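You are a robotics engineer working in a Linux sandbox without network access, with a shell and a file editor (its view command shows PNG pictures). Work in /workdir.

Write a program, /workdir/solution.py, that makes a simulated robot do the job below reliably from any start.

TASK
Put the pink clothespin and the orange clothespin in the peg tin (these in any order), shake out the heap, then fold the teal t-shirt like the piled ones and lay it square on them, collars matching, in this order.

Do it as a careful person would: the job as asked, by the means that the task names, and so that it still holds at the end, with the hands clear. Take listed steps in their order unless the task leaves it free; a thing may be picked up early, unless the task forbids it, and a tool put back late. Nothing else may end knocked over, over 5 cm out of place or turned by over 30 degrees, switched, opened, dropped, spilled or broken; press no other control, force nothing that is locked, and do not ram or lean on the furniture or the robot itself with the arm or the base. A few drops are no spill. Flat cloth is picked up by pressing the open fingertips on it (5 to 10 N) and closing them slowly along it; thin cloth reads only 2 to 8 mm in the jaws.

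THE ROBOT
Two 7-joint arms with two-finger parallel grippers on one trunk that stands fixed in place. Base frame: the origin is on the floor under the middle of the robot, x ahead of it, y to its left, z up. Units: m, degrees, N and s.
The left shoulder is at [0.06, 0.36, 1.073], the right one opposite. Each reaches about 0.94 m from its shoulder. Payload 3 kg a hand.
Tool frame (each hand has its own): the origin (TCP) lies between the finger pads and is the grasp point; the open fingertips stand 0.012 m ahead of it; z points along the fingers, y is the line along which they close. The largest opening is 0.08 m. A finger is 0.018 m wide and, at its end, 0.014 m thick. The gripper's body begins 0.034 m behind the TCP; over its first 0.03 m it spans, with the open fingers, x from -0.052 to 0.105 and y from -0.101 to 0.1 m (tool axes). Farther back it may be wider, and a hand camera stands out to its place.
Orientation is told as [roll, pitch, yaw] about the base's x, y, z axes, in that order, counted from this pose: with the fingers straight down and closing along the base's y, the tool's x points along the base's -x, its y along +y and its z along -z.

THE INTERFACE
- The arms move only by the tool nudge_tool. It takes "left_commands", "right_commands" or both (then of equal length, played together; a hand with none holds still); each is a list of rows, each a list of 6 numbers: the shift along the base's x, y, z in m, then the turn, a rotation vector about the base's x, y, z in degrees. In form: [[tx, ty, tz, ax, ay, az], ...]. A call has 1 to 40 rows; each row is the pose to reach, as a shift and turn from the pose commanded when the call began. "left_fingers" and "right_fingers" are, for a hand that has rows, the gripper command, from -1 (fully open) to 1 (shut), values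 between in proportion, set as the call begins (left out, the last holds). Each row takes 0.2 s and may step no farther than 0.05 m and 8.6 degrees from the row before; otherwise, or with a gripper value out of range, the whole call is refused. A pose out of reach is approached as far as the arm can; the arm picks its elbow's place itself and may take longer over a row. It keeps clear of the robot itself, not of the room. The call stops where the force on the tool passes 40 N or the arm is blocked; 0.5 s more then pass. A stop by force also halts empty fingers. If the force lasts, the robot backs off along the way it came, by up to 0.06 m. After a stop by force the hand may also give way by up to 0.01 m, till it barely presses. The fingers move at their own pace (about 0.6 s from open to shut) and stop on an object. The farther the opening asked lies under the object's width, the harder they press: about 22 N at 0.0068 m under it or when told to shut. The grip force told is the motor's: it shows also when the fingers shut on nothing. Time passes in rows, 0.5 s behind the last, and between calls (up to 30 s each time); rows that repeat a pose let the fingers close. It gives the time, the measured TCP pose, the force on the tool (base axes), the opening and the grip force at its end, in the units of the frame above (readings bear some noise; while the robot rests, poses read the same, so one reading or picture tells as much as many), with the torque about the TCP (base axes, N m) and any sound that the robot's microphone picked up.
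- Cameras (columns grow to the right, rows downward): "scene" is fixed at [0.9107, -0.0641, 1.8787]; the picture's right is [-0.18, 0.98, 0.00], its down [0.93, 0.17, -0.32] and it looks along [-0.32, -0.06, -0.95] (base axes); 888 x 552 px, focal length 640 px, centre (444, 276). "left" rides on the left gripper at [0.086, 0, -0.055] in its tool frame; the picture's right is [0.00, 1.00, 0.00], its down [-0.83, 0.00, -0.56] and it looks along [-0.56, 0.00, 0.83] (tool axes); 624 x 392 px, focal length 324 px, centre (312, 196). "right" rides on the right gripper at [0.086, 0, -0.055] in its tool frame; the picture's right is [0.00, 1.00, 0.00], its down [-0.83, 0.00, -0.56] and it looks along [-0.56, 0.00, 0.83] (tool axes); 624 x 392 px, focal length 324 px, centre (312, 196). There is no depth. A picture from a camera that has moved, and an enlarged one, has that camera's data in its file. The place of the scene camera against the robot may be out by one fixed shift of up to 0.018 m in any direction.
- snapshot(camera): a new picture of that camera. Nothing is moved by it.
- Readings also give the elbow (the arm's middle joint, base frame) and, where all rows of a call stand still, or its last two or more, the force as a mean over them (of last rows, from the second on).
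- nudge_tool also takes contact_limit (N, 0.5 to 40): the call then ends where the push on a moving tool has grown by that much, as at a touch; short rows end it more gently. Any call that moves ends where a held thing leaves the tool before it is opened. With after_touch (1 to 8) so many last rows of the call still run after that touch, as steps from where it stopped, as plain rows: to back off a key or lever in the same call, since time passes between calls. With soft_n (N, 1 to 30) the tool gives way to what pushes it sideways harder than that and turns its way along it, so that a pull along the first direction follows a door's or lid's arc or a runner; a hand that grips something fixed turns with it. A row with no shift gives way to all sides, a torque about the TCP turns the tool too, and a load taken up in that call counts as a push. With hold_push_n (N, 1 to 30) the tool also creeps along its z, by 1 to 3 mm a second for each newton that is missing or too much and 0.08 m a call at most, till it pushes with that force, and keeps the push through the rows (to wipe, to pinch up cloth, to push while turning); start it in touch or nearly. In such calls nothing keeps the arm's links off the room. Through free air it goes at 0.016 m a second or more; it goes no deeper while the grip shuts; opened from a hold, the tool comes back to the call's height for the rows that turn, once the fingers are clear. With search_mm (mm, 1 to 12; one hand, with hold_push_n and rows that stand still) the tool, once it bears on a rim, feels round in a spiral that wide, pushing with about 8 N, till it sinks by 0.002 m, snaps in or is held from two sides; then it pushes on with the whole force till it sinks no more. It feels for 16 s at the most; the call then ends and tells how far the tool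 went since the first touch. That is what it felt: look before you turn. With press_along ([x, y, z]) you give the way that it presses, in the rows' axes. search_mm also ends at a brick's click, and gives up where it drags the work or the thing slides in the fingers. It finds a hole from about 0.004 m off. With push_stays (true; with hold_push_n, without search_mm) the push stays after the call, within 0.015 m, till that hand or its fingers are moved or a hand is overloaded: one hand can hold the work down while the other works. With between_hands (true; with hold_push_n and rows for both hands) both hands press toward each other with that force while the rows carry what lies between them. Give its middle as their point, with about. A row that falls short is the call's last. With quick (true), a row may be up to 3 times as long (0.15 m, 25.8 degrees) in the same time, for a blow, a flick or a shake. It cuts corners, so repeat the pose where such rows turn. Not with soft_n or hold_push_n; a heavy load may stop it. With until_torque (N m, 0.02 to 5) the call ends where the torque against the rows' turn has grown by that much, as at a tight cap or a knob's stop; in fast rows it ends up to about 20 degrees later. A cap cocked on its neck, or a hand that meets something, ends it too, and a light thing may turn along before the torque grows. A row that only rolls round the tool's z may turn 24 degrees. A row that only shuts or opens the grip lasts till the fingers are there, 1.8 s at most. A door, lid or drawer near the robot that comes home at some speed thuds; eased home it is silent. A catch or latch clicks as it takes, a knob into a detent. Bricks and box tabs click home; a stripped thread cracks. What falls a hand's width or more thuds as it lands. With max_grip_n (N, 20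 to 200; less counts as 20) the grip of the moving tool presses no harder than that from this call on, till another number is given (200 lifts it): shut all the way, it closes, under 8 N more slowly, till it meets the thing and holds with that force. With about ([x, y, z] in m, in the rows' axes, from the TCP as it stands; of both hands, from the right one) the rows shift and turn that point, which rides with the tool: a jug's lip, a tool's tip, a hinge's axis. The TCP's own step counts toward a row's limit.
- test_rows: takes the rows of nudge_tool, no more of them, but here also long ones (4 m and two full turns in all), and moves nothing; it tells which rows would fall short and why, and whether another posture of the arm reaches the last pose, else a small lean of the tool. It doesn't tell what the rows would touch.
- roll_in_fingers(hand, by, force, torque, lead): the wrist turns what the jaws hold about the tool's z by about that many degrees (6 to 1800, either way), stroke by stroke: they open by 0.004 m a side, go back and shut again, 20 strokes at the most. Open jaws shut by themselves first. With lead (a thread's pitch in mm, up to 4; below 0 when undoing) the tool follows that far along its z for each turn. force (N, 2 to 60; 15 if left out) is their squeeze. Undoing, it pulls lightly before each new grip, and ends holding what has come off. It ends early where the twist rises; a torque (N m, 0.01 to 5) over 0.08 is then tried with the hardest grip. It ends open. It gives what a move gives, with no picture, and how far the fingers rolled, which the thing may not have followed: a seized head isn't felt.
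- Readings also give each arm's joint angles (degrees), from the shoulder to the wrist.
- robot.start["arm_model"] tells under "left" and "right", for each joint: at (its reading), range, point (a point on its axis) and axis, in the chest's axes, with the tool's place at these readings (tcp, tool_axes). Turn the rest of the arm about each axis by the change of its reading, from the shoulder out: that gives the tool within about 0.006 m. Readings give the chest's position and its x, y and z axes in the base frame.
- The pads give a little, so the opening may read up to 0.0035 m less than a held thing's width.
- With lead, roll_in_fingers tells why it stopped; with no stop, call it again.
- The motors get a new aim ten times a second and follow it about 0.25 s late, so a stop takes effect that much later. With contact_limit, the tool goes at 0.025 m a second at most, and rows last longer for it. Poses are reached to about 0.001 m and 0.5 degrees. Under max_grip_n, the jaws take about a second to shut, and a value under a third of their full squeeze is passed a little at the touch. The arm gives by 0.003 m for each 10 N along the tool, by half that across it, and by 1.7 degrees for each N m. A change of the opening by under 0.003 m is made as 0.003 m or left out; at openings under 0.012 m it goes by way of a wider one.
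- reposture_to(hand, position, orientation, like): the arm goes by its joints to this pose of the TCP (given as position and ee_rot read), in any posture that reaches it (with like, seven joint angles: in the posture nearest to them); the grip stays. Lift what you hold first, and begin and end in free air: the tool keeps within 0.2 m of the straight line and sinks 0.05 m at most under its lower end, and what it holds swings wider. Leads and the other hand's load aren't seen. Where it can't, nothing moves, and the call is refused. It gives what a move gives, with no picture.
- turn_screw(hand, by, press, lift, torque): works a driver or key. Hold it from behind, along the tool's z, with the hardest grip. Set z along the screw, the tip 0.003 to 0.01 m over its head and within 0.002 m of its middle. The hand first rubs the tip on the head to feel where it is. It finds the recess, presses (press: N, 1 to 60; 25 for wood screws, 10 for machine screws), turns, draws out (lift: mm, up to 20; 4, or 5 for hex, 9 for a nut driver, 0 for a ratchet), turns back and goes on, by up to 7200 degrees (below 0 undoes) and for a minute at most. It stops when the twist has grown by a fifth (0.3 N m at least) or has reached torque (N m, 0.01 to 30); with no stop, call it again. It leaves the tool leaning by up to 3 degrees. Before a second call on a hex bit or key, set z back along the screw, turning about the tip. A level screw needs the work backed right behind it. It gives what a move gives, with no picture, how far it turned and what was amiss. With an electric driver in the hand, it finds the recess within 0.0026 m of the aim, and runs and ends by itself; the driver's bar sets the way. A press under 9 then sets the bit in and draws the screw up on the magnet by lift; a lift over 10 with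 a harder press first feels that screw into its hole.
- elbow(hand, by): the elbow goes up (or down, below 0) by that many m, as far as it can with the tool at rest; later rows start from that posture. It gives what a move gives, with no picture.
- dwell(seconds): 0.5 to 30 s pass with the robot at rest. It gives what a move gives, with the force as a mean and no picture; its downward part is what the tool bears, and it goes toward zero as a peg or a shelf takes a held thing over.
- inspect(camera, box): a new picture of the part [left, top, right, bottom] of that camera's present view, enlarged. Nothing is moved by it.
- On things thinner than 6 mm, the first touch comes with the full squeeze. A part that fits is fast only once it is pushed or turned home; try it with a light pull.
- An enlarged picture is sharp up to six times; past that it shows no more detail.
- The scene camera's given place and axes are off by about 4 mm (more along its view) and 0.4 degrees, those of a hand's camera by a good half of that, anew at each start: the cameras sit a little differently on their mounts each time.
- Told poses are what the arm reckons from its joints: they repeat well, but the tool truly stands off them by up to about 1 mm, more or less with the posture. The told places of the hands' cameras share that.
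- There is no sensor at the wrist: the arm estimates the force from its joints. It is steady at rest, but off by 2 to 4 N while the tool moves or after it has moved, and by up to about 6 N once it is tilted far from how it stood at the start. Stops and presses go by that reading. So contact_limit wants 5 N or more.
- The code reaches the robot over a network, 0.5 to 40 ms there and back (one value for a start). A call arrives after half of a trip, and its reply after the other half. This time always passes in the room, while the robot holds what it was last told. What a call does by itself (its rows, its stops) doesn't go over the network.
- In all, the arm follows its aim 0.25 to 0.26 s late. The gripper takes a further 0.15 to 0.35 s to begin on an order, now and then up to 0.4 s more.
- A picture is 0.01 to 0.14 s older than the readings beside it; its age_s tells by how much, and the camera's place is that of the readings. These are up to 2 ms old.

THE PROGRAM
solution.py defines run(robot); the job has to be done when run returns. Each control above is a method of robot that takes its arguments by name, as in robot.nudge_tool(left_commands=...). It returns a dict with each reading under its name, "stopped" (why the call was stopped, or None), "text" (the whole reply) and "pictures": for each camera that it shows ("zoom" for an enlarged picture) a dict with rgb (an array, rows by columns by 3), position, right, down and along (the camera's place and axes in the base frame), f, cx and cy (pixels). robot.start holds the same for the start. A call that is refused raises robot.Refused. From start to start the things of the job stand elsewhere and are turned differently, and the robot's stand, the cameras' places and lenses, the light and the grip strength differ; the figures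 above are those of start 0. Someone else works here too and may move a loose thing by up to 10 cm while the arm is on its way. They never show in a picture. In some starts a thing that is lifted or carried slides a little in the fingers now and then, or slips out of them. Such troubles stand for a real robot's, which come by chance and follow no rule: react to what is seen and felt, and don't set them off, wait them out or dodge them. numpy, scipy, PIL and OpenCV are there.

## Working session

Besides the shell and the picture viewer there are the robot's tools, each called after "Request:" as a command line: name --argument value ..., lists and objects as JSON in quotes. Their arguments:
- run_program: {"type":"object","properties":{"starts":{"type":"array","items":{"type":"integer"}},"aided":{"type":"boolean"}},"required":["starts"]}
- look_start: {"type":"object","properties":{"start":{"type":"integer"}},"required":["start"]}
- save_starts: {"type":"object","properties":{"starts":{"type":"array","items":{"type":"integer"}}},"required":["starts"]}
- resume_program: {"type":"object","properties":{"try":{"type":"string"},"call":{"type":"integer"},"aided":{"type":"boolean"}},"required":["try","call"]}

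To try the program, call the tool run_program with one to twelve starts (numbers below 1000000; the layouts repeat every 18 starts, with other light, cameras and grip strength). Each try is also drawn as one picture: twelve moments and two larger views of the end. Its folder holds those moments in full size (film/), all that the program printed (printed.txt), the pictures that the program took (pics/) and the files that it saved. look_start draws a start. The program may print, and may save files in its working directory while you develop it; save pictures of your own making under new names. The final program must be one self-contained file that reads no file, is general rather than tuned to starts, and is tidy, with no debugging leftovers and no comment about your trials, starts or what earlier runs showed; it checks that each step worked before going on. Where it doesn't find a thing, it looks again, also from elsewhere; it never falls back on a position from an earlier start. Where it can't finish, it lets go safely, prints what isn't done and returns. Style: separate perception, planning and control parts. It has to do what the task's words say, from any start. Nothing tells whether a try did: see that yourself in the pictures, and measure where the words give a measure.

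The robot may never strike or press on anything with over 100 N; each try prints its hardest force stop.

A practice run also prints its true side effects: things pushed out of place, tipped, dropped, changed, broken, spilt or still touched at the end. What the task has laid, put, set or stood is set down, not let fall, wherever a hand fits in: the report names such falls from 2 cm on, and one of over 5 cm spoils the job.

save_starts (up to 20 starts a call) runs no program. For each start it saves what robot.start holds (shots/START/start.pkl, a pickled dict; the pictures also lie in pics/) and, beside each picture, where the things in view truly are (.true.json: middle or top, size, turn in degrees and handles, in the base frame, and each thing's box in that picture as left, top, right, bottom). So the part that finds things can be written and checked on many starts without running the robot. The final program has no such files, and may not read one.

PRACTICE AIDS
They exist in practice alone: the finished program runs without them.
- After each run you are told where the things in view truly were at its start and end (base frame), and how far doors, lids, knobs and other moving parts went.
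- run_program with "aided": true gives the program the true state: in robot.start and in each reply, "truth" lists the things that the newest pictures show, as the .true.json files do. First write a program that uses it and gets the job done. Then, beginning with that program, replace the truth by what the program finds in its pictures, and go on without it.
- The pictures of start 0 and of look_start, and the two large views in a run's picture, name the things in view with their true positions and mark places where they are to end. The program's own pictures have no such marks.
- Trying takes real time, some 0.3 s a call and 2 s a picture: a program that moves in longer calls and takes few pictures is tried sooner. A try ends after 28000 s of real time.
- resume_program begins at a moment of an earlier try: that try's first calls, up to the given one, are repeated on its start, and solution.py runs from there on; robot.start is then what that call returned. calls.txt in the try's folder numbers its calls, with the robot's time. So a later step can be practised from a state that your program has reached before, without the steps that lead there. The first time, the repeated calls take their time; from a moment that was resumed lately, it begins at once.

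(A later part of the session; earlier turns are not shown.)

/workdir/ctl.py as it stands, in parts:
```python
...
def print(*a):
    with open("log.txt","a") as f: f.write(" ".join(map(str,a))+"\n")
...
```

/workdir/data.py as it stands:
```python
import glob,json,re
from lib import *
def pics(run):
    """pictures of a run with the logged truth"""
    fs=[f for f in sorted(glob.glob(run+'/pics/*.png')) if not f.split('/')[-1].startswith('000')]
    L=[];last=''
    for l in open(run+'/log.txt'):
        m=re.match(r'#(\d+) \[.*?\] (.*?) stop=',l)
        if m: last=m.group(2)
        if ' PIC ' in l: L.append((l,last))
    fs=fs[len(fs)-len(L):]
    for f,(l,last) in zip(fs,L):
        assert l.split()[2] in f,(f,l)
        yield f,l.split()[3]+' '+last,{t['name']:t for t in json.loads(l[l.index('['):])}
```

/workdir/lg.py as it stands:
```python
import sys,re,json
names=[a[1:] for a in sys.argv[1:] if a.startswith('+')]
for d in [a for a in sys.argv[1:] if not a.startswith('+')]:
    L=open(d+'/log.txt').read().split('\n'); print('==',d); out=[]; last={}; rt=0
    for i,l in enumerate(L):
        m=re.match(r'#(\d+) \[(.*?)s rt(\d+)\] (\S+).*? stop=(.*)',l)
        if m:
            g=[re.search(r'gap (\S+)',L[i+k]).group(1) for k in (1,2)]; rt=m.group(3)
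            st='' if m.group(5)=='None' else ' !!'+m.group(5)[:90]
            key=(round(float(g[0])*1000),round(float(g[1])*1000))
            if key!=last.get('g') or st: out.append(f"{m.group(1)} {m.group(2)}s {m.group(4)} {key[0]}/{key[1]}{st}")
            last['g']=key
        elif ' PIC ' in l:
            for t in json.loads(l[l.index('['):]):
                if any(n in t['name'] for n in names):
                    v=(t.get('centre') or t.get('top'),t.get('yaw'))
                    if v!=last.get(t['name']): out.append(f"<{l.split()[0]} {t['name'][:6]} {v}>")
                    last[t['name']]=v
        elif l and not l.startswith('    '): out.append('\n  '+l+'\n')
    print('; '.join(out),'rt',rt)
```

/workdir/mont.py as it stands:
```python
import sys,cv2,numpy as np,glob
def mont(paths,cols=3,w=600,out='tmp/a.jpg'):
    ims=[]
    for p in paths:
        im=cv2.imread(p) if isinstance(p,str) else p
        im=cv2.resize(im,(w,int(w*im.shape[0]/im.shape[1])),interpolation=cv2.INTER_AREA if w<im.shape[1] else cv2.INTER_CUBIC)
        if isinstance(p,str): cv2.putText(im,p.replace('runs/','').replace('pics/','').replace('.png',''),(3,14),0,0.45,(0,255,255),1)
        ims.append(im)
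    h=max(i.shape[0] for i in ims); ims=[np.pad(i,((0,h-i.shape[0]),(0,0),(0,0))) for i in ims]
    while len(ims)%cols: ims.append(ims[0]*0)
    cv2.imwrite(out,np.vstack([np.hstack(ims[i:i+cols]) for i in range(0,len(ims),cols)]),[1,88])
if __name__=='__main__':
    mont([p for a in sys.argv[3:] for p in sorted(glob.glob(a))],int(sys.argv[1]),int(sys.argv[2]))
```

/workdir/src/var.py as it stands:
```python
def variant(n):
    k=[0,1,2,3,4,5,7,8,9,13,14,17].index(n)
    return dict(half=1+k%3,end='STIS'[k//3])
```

View /workdir/tmp/a.jpg

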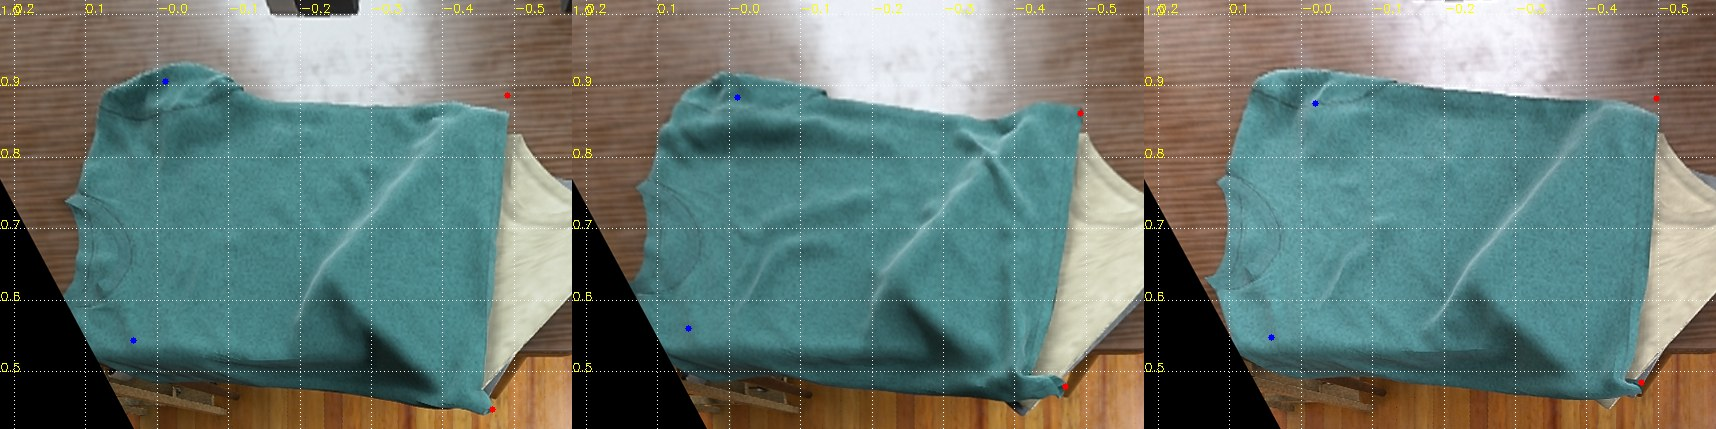

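```bash
cd /workdir && python - <<'E'
from st import *
for n in (0,2,4,5,13,14,17):
    last=None;o=[]
    for f,c,t in pics(f'runs/020_start{n}'):
        b=t.get('folded beige t-shirt')
        if b and (b['centre'][:2],b['yaw'])!=last: last=(b['centre'][:2],b['yaw']); o.append(f"{f[-13:-4].strip('/')} {last[0]} {last[1]:.0f}")
    print(n,'; '.join(o))
E
grep -A2 -E "draw_pin|pick_pin:67[3-9]" runs/020_start0/log.txt | grep -v "PIC\|--" | awk '/^#/{printf "\n%s %s %s %s", $1,$2,$4,$6} /^ +r /{sub(/ q .*/,""); gsub(/ +/," "); printf "%s", $0}' | head -14; echo;  grep -A2 -E "^#17[3-9]|^#16[0-9]" runs/020_start4/log.txt | grep -v "PIC\|--" | awk '/^#/{printf "\n%s %s %s %s", $1,$2,$4,$6} /^ +r /{gsub(/ +/," "); printf "%s", $0}' | tail -5;  grep -E "shake_out" runs/020_start13/log.txt | cut -c1-60; python lg.py runs/020_start0 +pink | head -3 | cut -c1-900
```

```text
0 010_right [0.765, -0.399] -87; 113_right [0.674, -0.448] -131; 121_right [0.671, -0.45] -135
2 010_right [0.765, -0.399] -87; 089_right [0.671, -0.447] -133; 155_right [0.67, -0.447] -133
4 010_right [0.76, -0.366] -88; 102_right [0.663, -0.439] -133; 163_scene [0.674, -0.451] -135
5 010_right [0.765, -0.399] -87; 102_right [0.667, -0.439] -133
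13 010_right [0.765, -0.399] -87; 027_left [0.765, -0.399] -88; 102_right [0.67, -0.445] -132; 110_right [0.673, -0.445] -133; 171_scene [0.672, -0.445] -133
14 010_right [0.765, -0.399] -87; 118_right [0.668, -0.447] -134
17 010_right [0.765, -0.399] -87; 027_left [0.765, -0.399] -88; 102_right [0.667, -0.445] -132

#13 [10.2s pick_pin:673 stop=None r [0.6778, -0.592, 0.7652] [-0.1, -0.1, -7.6] F [1.0, 1.3, 1.7] gap 0.0282
#14 [11.6s pick_pin:677 stop=None r [0.6778, -0.5919, 0.7652] [-0.1, -0.1, -7.6] F [1.1, 1.4, 1.7] gap 0.0141
#15 [12.6s pick_pin:679 stop=None r [0.6773, -0.5915, 0.8341] [-0.1, -0.1, -7.6] F [0.3, 0.0, -1.2] gap 0.0141
#27 [31.7s pick_pin:673 stop=None r [0.5501, -0.4491, 1.0495] [0.0, 0.0, 0.0] F [0.6, 0.0, 0.0] gap 0.032
#28 [33.0s pick_pin:677 stop=None r [0.5501, -0.4491, 1.0495] [0.0, 0.0, 0.0] F [0.6, 0.0, -0.1] gap 0.032
#37 [43.2s pick_pin:673 stop=None r [0.5498, -0.4504, 1.0495] [0.0, 0.0, 0.0] F [1.1, 1.0, 0.1] gap 0.032
#38 [44.5s pick_pin:677 stop=None r [0.5499, -0.4504, 1.0494] [0.0, 0.0, 0.0] F [1.2, 1.0, 0.1] gap 0.032
#39 [45.4s pick_pin:679 stop=None r [0.5501, -0.4503, 1.0494] [0.0, 0.0, 0.0] F [1.0, -0.7, 0.0] gap 0.032
#53 [60.5s pick_pin:673 stop=stopped r [0.783, -0.5673, 0.782] [0.1, -0.1, -0.9] F [-0.2, -0.6, 1.0] gap 0.0282
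#56 [62.8s draw_pin_from_pile:691 stop=None r [0.7817, -0.5681, 0.8138] [-0.1, 0.2, 1.5] F [1.7, 1.7, 0.0] gap 0.0
#57 [63.6s draw_pin_from_pile:692 stop=None r [0.781, -0.5681, 0.784] [-0.1, 0.2, 1.5] F [1.3, 0.3, -1.3] gap 0.0
#58 [65.2s press:515 stop=None r [0.7822, -0.5683, 0.7784] [-0.1, 0.1, 1.5] F [-1.0, 3.0, 7.3] gap 0.0
#59 [66.5s draw_pin_from_pile:695 stop=None r [0.7845, -0.5859, 0.7783] [0.0, 0.0, 1.5] F [0.7, 3.3, 6.1] gap 0.0


#160 [247.2s press:515 stop=None r [0.8188, 0.0164, 0.7896] [0.3, 26.6, -180.0] F [-1.1, -0.1, -0.2] gap 0.0597 q [10.0, 76.6, 35.2, 51.4, -65.1, 43.8, -123.4]
#161 [248.0s press:515 stop=None r [0.8198, 0.0167, 0.7885] [0.2, 26.6, 180.0] F [-0.9, -1.4, -0.5] gap 0.0597 q [10.2, 77.1, 35.3, 50.6, -64.9, 43.9, -123.7]
#162 [248.7s press:515 stop=None r [0.8198, 0.0166, 0.7885] [0.3, 26.6, -180.0] F [-0.9, -1.4, -0.4] gap 0.0597 q [10.2, 77.1, 35.2, 50.6, -64.9, 43.9, -123.7]
#163 [249.4s press:515 stop=None r [0.8198, 0.0166, 0.7885] [0.3, 26.6, -180.0] F [-0.9, -1.4, -0.4] gap 0.0597 q [10.2, 77.1, 35.2, 50.6, -64.9, 43.9, -123.7]#116 [175.5s rt1171] shake_out:824 run:929 stop=None
#117 [178.6s rt1217] stretch:770 shake_out:826 stop=stopped 
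#118 [181.1s rt1259] shake_out:827 run:929 stop=None
#119 [183.2s rt1315] shake_out:828 run:929 stop=None
#121 [185.0s rt1358] shake_out:831 run:929 stop=None
== runs/020_start0

  VARIANT {'half': 1, 'end': 'S'}
```

```bash
cd /workdir && cat b.sh && wc -l src/*.py && cat src/a_head.py src/b_see.py
```

```text
cd /workdir; cat src/a_head.py src/b_see.py src/c_plan.py src/d_control.py src/e_job.py src/var.py src/dbg.py > solution.py; python -m pyflakes solution.py 2>/dev/null | head
   72 src/a_head.py
  255 src/b_see.py
  119 src/c_plan.py
  110 src/d_control.py
   41 src/dbg.py
  377 src/e_job.py
    3 src/var.py
   66 src/x1.py
 1043 total
"""Put two clothespins in the peg tin, shake out a t-shirt, fold it and lay it on the pile.

Lengths are in metres, angles in degrees, and places in the robot's base frame.
"""
from dataclasses import dataclass

import cv2
import numpy as np
from scipy import ndimage, optimize
from scipy.spatial.transform import Rotation

LEFT, RIGHT = "left", "right"
HANDS = (LEFT, RIGHT)
SHOULDER = {LEFT: np.array([0.06, 0.36]), RIGHT: np.array([0.06, -0.36])}
TABLE = 0.75                # height of the table top
PILE_TOP = TABLE + 0.039
PILE_LENGTH, PILE_WIDTH = 0.372, 0.286
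TIN_RIM = TABLE + 0.035
FINGERTIP = 0.012           # the fingertips stand this far ahead of the tool's origin


class Trouble(Exception):
    """A step did not turn out as it should."""


# ---------------------------------------------------------------------------------------------
# Geometry
# ---------------------------------------------------------------------------------------------

FINGERS_DOWN = np.diag([-1.0, 1.0, -1.0])


def heading(angle):
    """Unit vector in the table's plane."""
    return np.array([np.cos(np.radians(angle)), np.sin(np.radians(angle))])


def bearing(vector):
    return float(np.degrees(np.arctan2(vector[1], vector[0])))


def nearest_turn(angle, wanted, period=360.0):
    """The angle, moved by whole periods to lie nearest to the wanted one."""
    return wanted + (angle - wanted + period / 2) % period - period / 2


def at(xy, z):
    return np.array([xy[0], xy[1], z], float)


def tool(yaw=0.0, lean=0.0, towards=None):
    """Fingers down and turned by yaw, their tips then swung by lean towards a bearing."""
    x, y = heading(yaw if towards is None else towards)
    swing = Rotation.from_rotvec(lean * np.array([y, -x, 0.0]), degrees=True)
    return (swing * Rotation.from_euler("z", yaw, degrees=True)).as_matrix() @ FINGERS_DOWN


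@dataclass
class Place:
    """A point of the table's plane with a direction: ahead along it, and left across it."""
    centre: np.ndarray
    angle: float

    def point(self, ahead, left=0.0):
        return (self.centre + np.multiply.outer(ahead, heading(self.angle))
                + np.multiply.outer(left, heading(self.angle + 90)))

    def local(self, points):
        offset = np.asarray(points) - self.centre
        return np.stack([offset @ heading(self.angle), offset @ heading(self.angle + 90)], -1)


# ---------------------------------------------------------------------------------------------
# Perception
# ---------------------------------------------------------------------------------------------

CELL = 0.002
CORNER = np.array([0.36, -0.80])
GRID = np.stack(np.meshgrid(np.arange(CORNER[0], 1.20, CELL), np.arange(CORNER[1], 0.56, CELL), indexing="ij"), -1)
TABLE_FROM, TABLE_TO = np.array([0.54, -0.616]), np.array([1.35, 0.43])
ON_TABLE = np.all((GRID > TABLE_FROM) & (GRID < TABLE_TO), -1)


def project(picture, points):
    offset = np.asarray(points) - np.array(picture["position"])
    depth = np.maximum(offset @ np.array(picture["along"]), 1e-6)
    return (picture["cx"] + picture["f"] * (offset @ np.array(picture["right"])) / depth,
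            picture["cy"] + picture["f"] * (offset @ np.array(picture["down"])) / depth)


class View:
    """A picture laid onto a level plane, its colours told against those of the table's wood."""

    def __init__(self, picture, height):
        column, row = project(picture, np.dstack([GRID, np.full(GRID.shape[:2], height)]))
        rows, columns = picture["rgb"].shape[:2]
        self.seen = (column > 1) & (column < columns - 1) & (row > 1) & (row < picture.get("last_row", rows - 1))
        flat = cv2.remap(np.ascontiguousarray(picture["rgb"]), np.clip(column - 0.5, -9, 9999).astype(np.float32),
                         np.clip(row - 0.5, -9, 9999).astype(np.float32), cv2.INTER_LINEAR)
        red, green, blue = np.moveaxis(np.log(cv2.GaussianBlur(flat.astype(np.float32), (0, 0), 0.7) + 4), -1, 0)
        wood = picture.get("wood", (0.0, 0.0))
        self.red, self.blue, self.light = red - green - wood[0], blue - green - wood[1], green
        self.table = self.seen & ON_TABLE
        bare = self.table & (abs(self.red) < 0.1) & (abs(self.blue) < 0.1)
        if bare.any():
            self.light = green - np.median(green[bare])

    def cloth(self):
        return self.seen & (self.red < -0.55)

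    def yellow(self):
        return self.table & (self.blue < -0.38) & (self.red > -0.4) & ((self.red < 0.12) | (self.blue < -0.75))

    def beige(self):
        return (self.seen & (self.light > 0.35) & (self.red + self.blue < -0.09) & (abs(self.red + 0.27) < 0.17)
                & (self.blue > -0.2))

    def glow(self, colour):
        """How strongly narrow things of a pin's colour stand out from what is round them."""
        red, green, blue = np.exp([self.light + self.red + 0.3, self.light, self.light + self.blue - 0.25])
        strength = red + blue - 2 * green if colour == "pink" else red - blue
        strength = np.where(self.seen, np.maximum(strength, 0), 0).astype(np.float32)
        return strength - cv2.dilate(cv2.morphologyEx(strength, cv2.MORPH_OPEN, disc(0.016)), disc(0.004))


def wood_colour(picture):
    """The colour in which this camera shows the table, from a picture of the mostly bare top."""
    view = View(picture, TABLE)
    red, blue = view.red[view.table], view.blue[view.table]
    wood = (red > np.percentile(red, 50)) & (red < np.percentile(red, 95))
    return float(np.median(red[wood])), float(np.median(blue[wood]))


def disc(radius):
    size = 2 * int(round(radius / CELL)) + 1
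    return cv2.getStructuringElement(cv2.MORPH_ELLIPSE, (size, size))


def blobs(mask, least_area, bridge=0.0, trim=0.0):
    """The filled pieces of a mask, largest first."""
    mask = cv2.morphologyEx(mask.astype(np.uint8), cv2.MORPH_CLOSE, disc(bridge))
    mask = cv2.morphologyEx(ndimage.binary_fill_holes(mask).astype(np.uint8), cv2.MORPH_OPEN, disc(trim))
    _, labels, stats, _ = cv2.connectedComponentsWithStats(mask)
    areas = stats[1:, cv2.CC_STAT_AREA] * CELL ** 2
    return [labels == index + 1 for index in np.argsort(-areas) if areas[index] >= least_area]


def wholly_seen(mask, view):
    return view.seen[grown(mask, 0.004)].all()


def sample(image, points):
    """The values of a gridded image at points of the plane."""
    return ndimage.map_coordinates(image, np.moveaxis((points - CORNER) / CELL, -1, 0), order=1, mode="nearest")


def signed_distance(mask):
    """The distance from the mask's outline, positive inside."""
    inside = mask.astype(np.uint8)
    depth = cv2.distanceTransform(inside, cv2.DIST_L2, 5) - cv2.distanceTransform(1 - inside, cv2.DIST_L2, 5)
    return (depth - 0.5 * np.sign(depth)) * CELL


@dataclass
class Box(Place):
    """A rectangle about a place, its length running ahead."""
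    length: float
    width: float


def box_around(mask, angle=None):
    """The rectangle round a mask, the smallest one unless its angle is given."""
    points = GRID[mask]
    if angle is None:
        _, (first, second), angle = cv2.minAreaRect((1000 * points).astype(np.float32))
        angle = nearest_turn(angle if first >= second else angle + 90, 0, 180)
    frame = Place(points.mean(0), angle)
    low, high = np.percentile(frame.local(points), [0.1, 99.9], axis=0)
    return Box(frame.point(*(low + high) / 2), angle, *(high - low + CELL / 2))


def grown(mask, margin):
    return cv2.dilate(mask.astype(np.uint8), disc(margin)).astype(bool)


def hull(mask):
    filled = np.zeros(mask.shape, np.uint8)
    cv2.fillConvexPoly(filled, cv2.convexHull(cv2.findNonZero(mask.astype(np.uint8))), 1)
    return filled.astype(bool)


def find_pin(picture, colour, height):
    """The pin of this colour, if it lies outside the tin on a top of this height."""
    view = View(picture, height + 0.01)
    open_table = view.table.copy()
    for mask in blobs(view.yellow(), 0.003, 0.014, 0.01):
        open_table &= ~grown(hull(mask), 0.008)
    glow = view.glow(colour)
    best, best_contrast = None, 0.15
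    for level in (0.12, 0.2, 0.35, 0.6):
        for mask in blobs(open_table & (glow > level), 0.0005, bridge=0.004, trim=0.002):
            axis = np.linalg.eigh(np.cov(GRID[mask].T))[1][:, 1]
            pin = box_around(mask, nearest_turn(bearing(axis), 0, 180))
            if not (0.064 < pin.length < 0.095 and 0.013 < pin.width < 0.03 and wholly_seen(mask, view)):
                continue
            ring = grown(mask, 0.01) & ~grown(mask, 0.004)
            contrast = np.percentile(glow[mask], 70) - np.percentile(glow[ring], 95) - 0.1 * level
            lit = mask & (view.light > np.median(view.light[mask]))
            shown = "pink" if np.median(view.blue[lit]) > 0.12 else "orange"
            if contrast > best_contrast and shown == colour and np.median(view.red[lit]) > -0.15:
                best, best_contrast = pin, contrast
    return best


def find_tin(picture):
    """The tin's outline: what it covers both in the plane of its rim and in that of its foot."""
    rim, foot = View(picture, TIN_RIM), View(picture, TABLE + 0.003)
    for above, below in zip(*(blobs(view.yellow(), 0.006, 0.014, 0.006) for view in (rim, foot))):
        if wholly_seen(above, rim) and (above & below).any():
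            tin = box_around(hull(above) & hull(below))
            if 0.11 < tin.length < 0.16 and 0.09 < tin.width < 0.135:
                return tin
    return None


def pins_in(picture, tin):
    """The pins that show on the tin's floor: their middles by colour."""
    view = View(picture, TABLE + 0.015)
    inside = view.seen & np.all(abs(tin.local(GRID)) < [tin.length / 2 - 0.004, tin.width / 2 - 0.004], -1)
    rest, pins = inside & (view.glow("pink") > 0.03), {}
    for colour, hue in (("pink", view.blue > 0.17), ("orange", view.blue < 0.1)):
        for mask in blobs(rest & hue, 0.0002, bridge=0.006)[:1]:
            if box_around(mask).length > 0.035:
                pins[colour] = GRID[mask].mean(0)
                rest &= ~grown(mask, 0.006)
    return pins


def find_pile(picture):
    """The top garment of the pile, ahead being towards its collar."""
    view = View(picture, PILE_TOP - 0.004)
    for mask in blobs(view.beige(), 0.06, 0.006, 0.004):
        pile = box_around(mask)
        if not (0.3 < pile.length < 0.45 and 0.22 < pile.width < 0.35 and wholly_seen(mask, view)):
            continue
        ahead, left = pile.local(GRID[mask]).T
        corners = ahead[(abs(ahead) > pile.length / 2 - 0.03) & (abs(left) > pile.width / 2 - 0.05)]
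        if (corners > 0).sum() > (corners < 0).sum():
            pile.angle = nearest_turn(pile.angle + 180, 0)
        return Place(pile.point((PILE_LENGTH - pile.length) / 2 - 0.004), pile.angle)
    return None


# Half of the shirt's outline from the back of the neck to the hem, as (ahead, left) with the collar ahead.
OUTLINE = np.array([(0.0, 0.0), (0.005, 0.04), (0.022, 0.076), (0.008, 0.09), (-0.055, 0.205), (-0.17, 0.345),
                    (-0.278, 0.275), (-0.265, 0.228), (-0.675, 0.228)])
LENGTH, HALF_WIDTH = -OUTLINE[-1, 0], OUTLINE[-1, 1]


def outline_part(side, first, last, spacing=0.008):
    """Points along the outline between two of its corners, and the outward normals there."""
    points, normals = [], []
    for start, end in zip(OUTLINE[first:last], OUTLINE[first + 1:last + 1]):
        length = np.linalg.norm(end - start)
        count = max(int(length / spacing), 1)
        points += [start + (end - start) * (index + 0.5) / count for index in range(count)]
        normals += [np.array([end[1] - start[1], start[0] - end[0]]) / length] * count
    return np.hstack([np.array(points) * [1, side], np.array(normals) * [1, side]])


def shirt_mask(picture, height=TABLE + 0.003):
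    """Where the teal cloth shows, and what the picture sees at all."""
    view = View(picture, height)
    pieces = blobs(view.cloth(), 0.002, bridge=0.002, trim=0.002)
    return np.any(pieces, 0) if pieces else np.zeros_like(view.seen), view.seen


def outline_points(mask):
    return GRID[mask & ~ndimage.binary_erosion(mask)]


def find_footprint(pictures):
    """What the shirt covers in all the pictures; one alone would add the ground hidden behind it."""
    masks, seen = zip(*(shirt_mask(picture, TABLE + 0.008) for picture in pictures))
    pieces = blobs(np.any(masks, 0) & np.all(np.array(masks) | ~np.array(seen), 0), 0.008, trim=0.004)
    return pieces[0] if pieces else None


def find_tip(mask, reach):
    """The point of the outline that sticks out farthest by a measure, and the way into the cloth from it."""
    points = outline_points(mask)
    measure = reach(points)
    tip = points[np.argmax(measure)]
    tip = points[(np.linalg.norm(points - tip, axis=1) < 0.02) & (measure > measure.max() - 0.004)].mean(0)
    near = GRID[mask & (np.linalg.norm(GRID - tip, axis=-1) < 0.035)]
    return Place(tip, bearing(near.mean(0) - tip))


def fit_outline(mask, seen, model, angles, near=None):
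    """The place of the neck that lays these outline points best on the mask's edge, and their misfit."""
    depth, unseen = signed_distance(mask), grown(~seen, 0.004).astype(np.float32)

    def misfits(points, normals, margin):
        wrong = np.stack([sample(depth, points + margin * normals) + margin,
                          sample(depth, points - margin * normals) - margin])
        return np.where(sample(unseen, points) > 0, 0.008, wrong)

    necks = outline_points(mask & seen)[::3]
    if near is not None:
        necks = necks[np.linalg.norm(necks - near, axis=1) < 0.12]
    if not len(necks):
        return None, np.inf
    guesses = []
    for angle in angles:
        turned = Place(np.zeros(2), angle)
        points, normals = turned.point(*model[::2, :2].T), turned.point(*model[::2, 2:].T)
        cost = np.minimum(abs(misfits(necks[:, None] + points, normals, 0.01)), 0.015).mean((0, 2))
        guesses.append((cost.min(), *necks[cost.argmin()], angle / 200))

    def residuals(guess):
        turned = Place(np.zeros(2), 200 * guess[2])
        return misfits(guess[:2] + turned.point(*model[:, :2].T), turned.point(*model[:, 2:].T), 0.004).ravel()

    fits = [optimize.least_squares(residuals, guess[1:], loss="cauchy", f_scale=0.003, x_scale=0.01,
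                                   diff_step=0.001) for guess in sorted(guesses)[:4]]
    best = min(fits, key=lambda fit: fit.cost)
    return Place(best.x[:2], nearest_turn(200 * best.x[2], 0)), float(np.minimum(abs(best.fun), 0.015).mean())
```

```bash
cd /workdir && cat src/c_plan.py src/d_control.py
```

```text
# ---------------------------------------------------------------------------------------------
# Planning
# ---------------------------------------------------------------------------------------------

SHOULDER_HEIGHT, WRIST_REACH = 1.073, 0.715
TURNED_PILE = Place(np.array([0.665, -0.445]), -45.0)   # where both hands reach along the pile's side
NEAR_POSTURE, FAR_POSTURE = [35, 20, 0, 115, -15, 35, 45], [-3, 55, 30, 65, -35, 45, -150]


def reaches(hand, position, rotation, spare=0.004):
    """Whether the wrist of this pose lies within the stretch of the arm."""
    along = rotation[:, 2]
    flange = position - 0.207 * along - at(SHOULDER[hand], SHOULDER_HEIGHT)
    aside = flange - along * (flange @ along)
    return np.linalg.norm(flange - 0.088 * aside / np.linalg.norm(aside)) <= WRIST_REACH - spare


def radius(hand, point):
    return float(np.linalg.norm(np.asarray(point)[:2] - SHOULDER[hand]))


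def leaning(hand, position, yaw, lean):
    """A pose whose fingers lean away from the shoulder."""
    return np.asarray(position, float), tool(yaw, lean, bearing(np.asarray(position)[:2] - SHOULDER[hand]))


def reaching(hand, position, yaw, least=0, spare=0.026):
    """A pose that leans no more than it takes to reach the position."""
    poses = [leaning(hand, position, yaw, lean) for lean in range(least, 76, 2)]
    return next((pose for pose in poses if reaches(hand, *pose, spare)), poses[-1])


def swinging(hand, position, yaw):
    """A pose that leaves the elbow bent, so that the arm can pass through it fast."""
    lean = 50 + 100 * (radius(hand, position) - 0.7) + 100 * max(position[2] - 1.45, -0.35)
    return leaning(hand, position, yaw, float(np.clip(lean, 15, 85)))


def pinching(hand, spot, yaw, least=0):
    """The rotation that sets both fingertips level on a spot."""
    outwards = np.sign(heading(yaw) @ (spot[:2] - SHOULDER[hand]))
    for lean in range(least, 41, 3):
        rotation = tool(yaw, outwards * lean)
        if reaches(hand, spot - FINGERTIP * rotation[:, 2], rotation):
            return rotation
    raise Trouble("the cloth lies out of reach")


def off_pile(point, pile):
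    """The shortest step from the pile to a point beside it."""
    half = np.array([PILE_LENGTH, PILE_WIDTH]) / 2
    return point - pile.point(*np.clip(pile.local(point), -half, half))


def ground(point, pile, margin=0.025):
    """The height of what lies under a point: the table, or the pile."""
    return PILE_TOP if np.linalg.norm(off_pile(point, pile)) <= margin else TABLE


def relay_spot(heap, tin):
    """A free spot of the table that both hands reach."""
    room = np.minimum(-signed_distance(heap), np.linalg.norm(GRID - tin.centre, axis=-1) - 0.08)
    reached = np.all([np.linalg.norm(GRID - SHOULDER[hand], axis=-1) < 0.76 for hand in HANDS], 0)
    room[~reached | (GRID[..., 0] < TABLE_FROM[0] + 0.055) | (GRID[..., 1] < -0.16)] = -1
    return GRID[np.unravel_index(room.argmax(), room.shape)]


def tin_berth(tin, taken):
    """Where to lay a pin across the tin, away from those that lie in it."""
    berths = [tin.point(side * 0.021) for side in (1, -1)]
    berth = max(berths, key=lambda spot: min((np.linalg.norm(spot - other) for other in taken), default=0))
    return Place(berth, nearest_turn(tin.angle + 90, 0, 180))


def pile_clasp(pile, clearance):
    """Poses that set the fingertips against the pile's long sides."""
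    height, side = TABLE + 0.021, PILE_WIDTH / 2 + 0.013 + clearance
    slant = 15 * heading(pile.angle - 90) + 16 * heading(pile.angle)
    return {LEFT: (at(pile.point(-0.158, side), height), tool(pile.angle - 90, np.linalg.norm(slant), bearing(slant))),
            RIGHT: (at(pile.point(-0.145, -side), height), tool(pile.angle + 90, 18))}


def pile_slide(start, goal, held):
    """The ways of the hands that slide the pile from one place to another."""
    pivot, ways = (-0.15, 0.16), {hand: [] for hand in held}
    for share in np.linspace(0, 1, 13)[1:]:
        pile = Place(np.zeros(2), start.angle + share * (goal.angle - start.angle))
        pile.centre = (1 - share) * start.point(*pivot) + share * goal.point(*pivot) - pile.point(*pivot)
        turn = Rotation.from_euler("z", pile.angle - start.angle, degrees=True).as_matrix()
        for hand, (position, rotation) in held.items():
            ways[hand].append((at(pile.point(*start.local(position[:2])), position[2]), turn @ rotation))
    return ways


def both(stages):
    """Stages, each with a pose for both hands, as the ways of the hands."""
    return {hand: [stage[hand] for stage in stages] for hand in HANDS}


def side_hold(x, z, left, right, rise=0.0):
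    """Both hands abreast, with a side of the shirt stretched between them."""
    return {LEFT: swinging(LEFT, (x, left, z), -90), RIGHT: swinging(RIGHT, (x, right, z + rise), 90)}


FLING = [(0.53, 1.36), (0.67, 1.36), (0.80, 1.36), (0.84, 1.33), (0.82, 1.20), (0.78, 1.07), (0.74, 0.95)]


def line_hold(line, z, span, yaws, rise=0.0):
    """The left hand at the start of a line and the right one a span ahead, their yaws counted from it."""
    return {LEFT: reaching(LEFT, at(line.centre, z), line.angle + yaws[LEFT], 18),
            RIGHT: reaching(RIGHT, at(line.point(span), z + rise), line.angle + yaws[RIGHT], 12)}


# Laying the hanging shirt to and fro: (way across the pile from the held line, height over the pile).
TO_AND_FRO = [(-0.005, 0.47), (0.153, 0.312), (0.275, 0.292), (0.258, 0.272), (0.025, 0.05), (0.0, 0.03)]


# ---------------------------------------------------------------------------------------------
# Control
# ---------------------------------------------------------------------------------------------

class Arms:
    """Moves the hands through poses (position, rotation) and keeps the newest readings."""

    MAX_ROWS = 40
    MAX_STEP, MAX_TURN = 0.048, 8.2

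    def __init__(self, robot):
        self.robot = robot
        self.reading = robot.start
        self.aim = {hand: self.pose(hand) for hand in HANDS}

    def position(self, hand):
        return np.array(self.reading[hand + "_position"])

    def pose(self, hand):
        turn = Rotation.from_euler("xyz", self.reading[hand + "_ee_rot"], degrees=True)
        return self.position(hand), turn.as_matrix() @ FINGERS_DOWN

    def gap(self, hand):
        return self.reading[hand + "_finger_gap"]

    def push(self, hand):
        """The force with which the fingertips bear on something."""
        return abs(float(np.array(self.reading[hand + "_wrist_force"]) @ self.pose(hand)[1][:, 2]))

    def spread(self):
        return float(np.linalg.norm(self.position(LEFT) - self.position(RIGHT)))

    def picture(self, camera):
        return self.robot.snapshot(camera=camera)["pictures"][camera]

    def move(self, ways, gaps=None, step=None, rest=0, **options):
        """Go through each hand's poses together; None keeps a position or a rotation.

        Gives the reason why the robot stopped on the way, or None.
        """
        rows = self._rows(ways, step, 3 if options.get("quick") else 1)
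        rows += rows[-1:] * rest
        for hand, gap in (gaps or {}).items():
            options[hand + "_fingers"] = float(np.clip(1 - gap / 0.04, -1, 1))
        for first in range(0, len(rows), self.MAX_ROWS):
            part = rows[first:first + self.MAX_ROWS]
            commands = {hand + "_commands": [self._command(hand, row[hand]) for row in part] for hand in ways}
            self.reading = self.robot.nudge_tool(**commands, **options)
            for hand in ways:
                missed = np.linalg.norm(part[-1][hand][0] - self.position(hand)) > 0.006
                gave_way = missed or self.reading["stopped"] or "hold_push_n" in options
                self.aim[hand] = self.pose(hand) if gave_way else part[-1][hand]
            if self.reading["stopped"]:
                break
        return self.reading["stopped"]

    def travel(self, ways, gaps=None, **options):
        """A move that is meant to run to its end."""
        stopped = self.move(ways, gaps, **options)
        if stopped:
            raise Trouble(f"a move was stopped ({stopped})")

    def stay(self, hands, rows=1, gaps=None, **options):
        return self.move({hand: [(None, None)] for hand in hands}, gaps, rest=rows - 1, **options)

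    def press(self, hand, force, rows=7):
        """Creep along the fingers till they bear on something."""
        for _ in range(4):
            self.stay([hand], rows, hold_push_n=force)
            if self.push(hand) > force / 2:
                return
        raise Trouble("the fingertips met nothing")

    def set_gap(self, hands, gap, **options):
        self.stay(hands, 2, dict.fromkeys(hands, gap), **options)

    def reposture(self, hand, pose, joints):
        position, rotation = pose
        orientation = Rotation.from_matrix(rotation @ FINGERS_DOWN).as_euler("xyz", degrees=True)
        self.reading = self.robot.reposture_to(hand=hand, position=[float(v) for v in position],
                                               orientation=orientation.tolist(), like=[float(v) for v in joints])
        self.aim[hand] = self.pose(hand)

    def _rows(self, ways, step, pace):
        rows, now = [], dict(self.aim)
        step = step or self.MAX_STEP * pace
        for goals in zip(*ways.values()):
            legs, count = {}, 1
            for hand, (position, rotation) in zip(ways, goals):
                start, turned = now[hand]
                position = start if position is None else np.asarray(position, float)
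                rotation = turned if rotation is None else rotation
                turn = Rotation.from_matrix(rotation @ turned.T).as_rotvec(degrees=True)
                legs[hand] = start, turned, position - start, turn
                count = max(count, np.linalg.norm(position - start) / step,
                            np.linalg.norm(turn) / (self.MAX_TURN * pace))
                now[hand] = position, rotation
            count = int(np.ceil(count - 1e-6))
            for share in np.arange(1, count + 1) / count:
                rows.append({hand: (start + share * shift,
                                    Rotation.from_rotvec(share * turn, degrees=True).as_matrix() @ turned)
                             for hand, (start, turned, shift, turn) in legs.items()})
        return rows

    def _command(self, hand, pose):
        start, turned = self.aim[hand]
        turn = Rotation.from_matrix(pose[1] @ turned.T).as_rotvec(degrees=True)
        return np.r_[pose[0] - start, turn].tolist()
```

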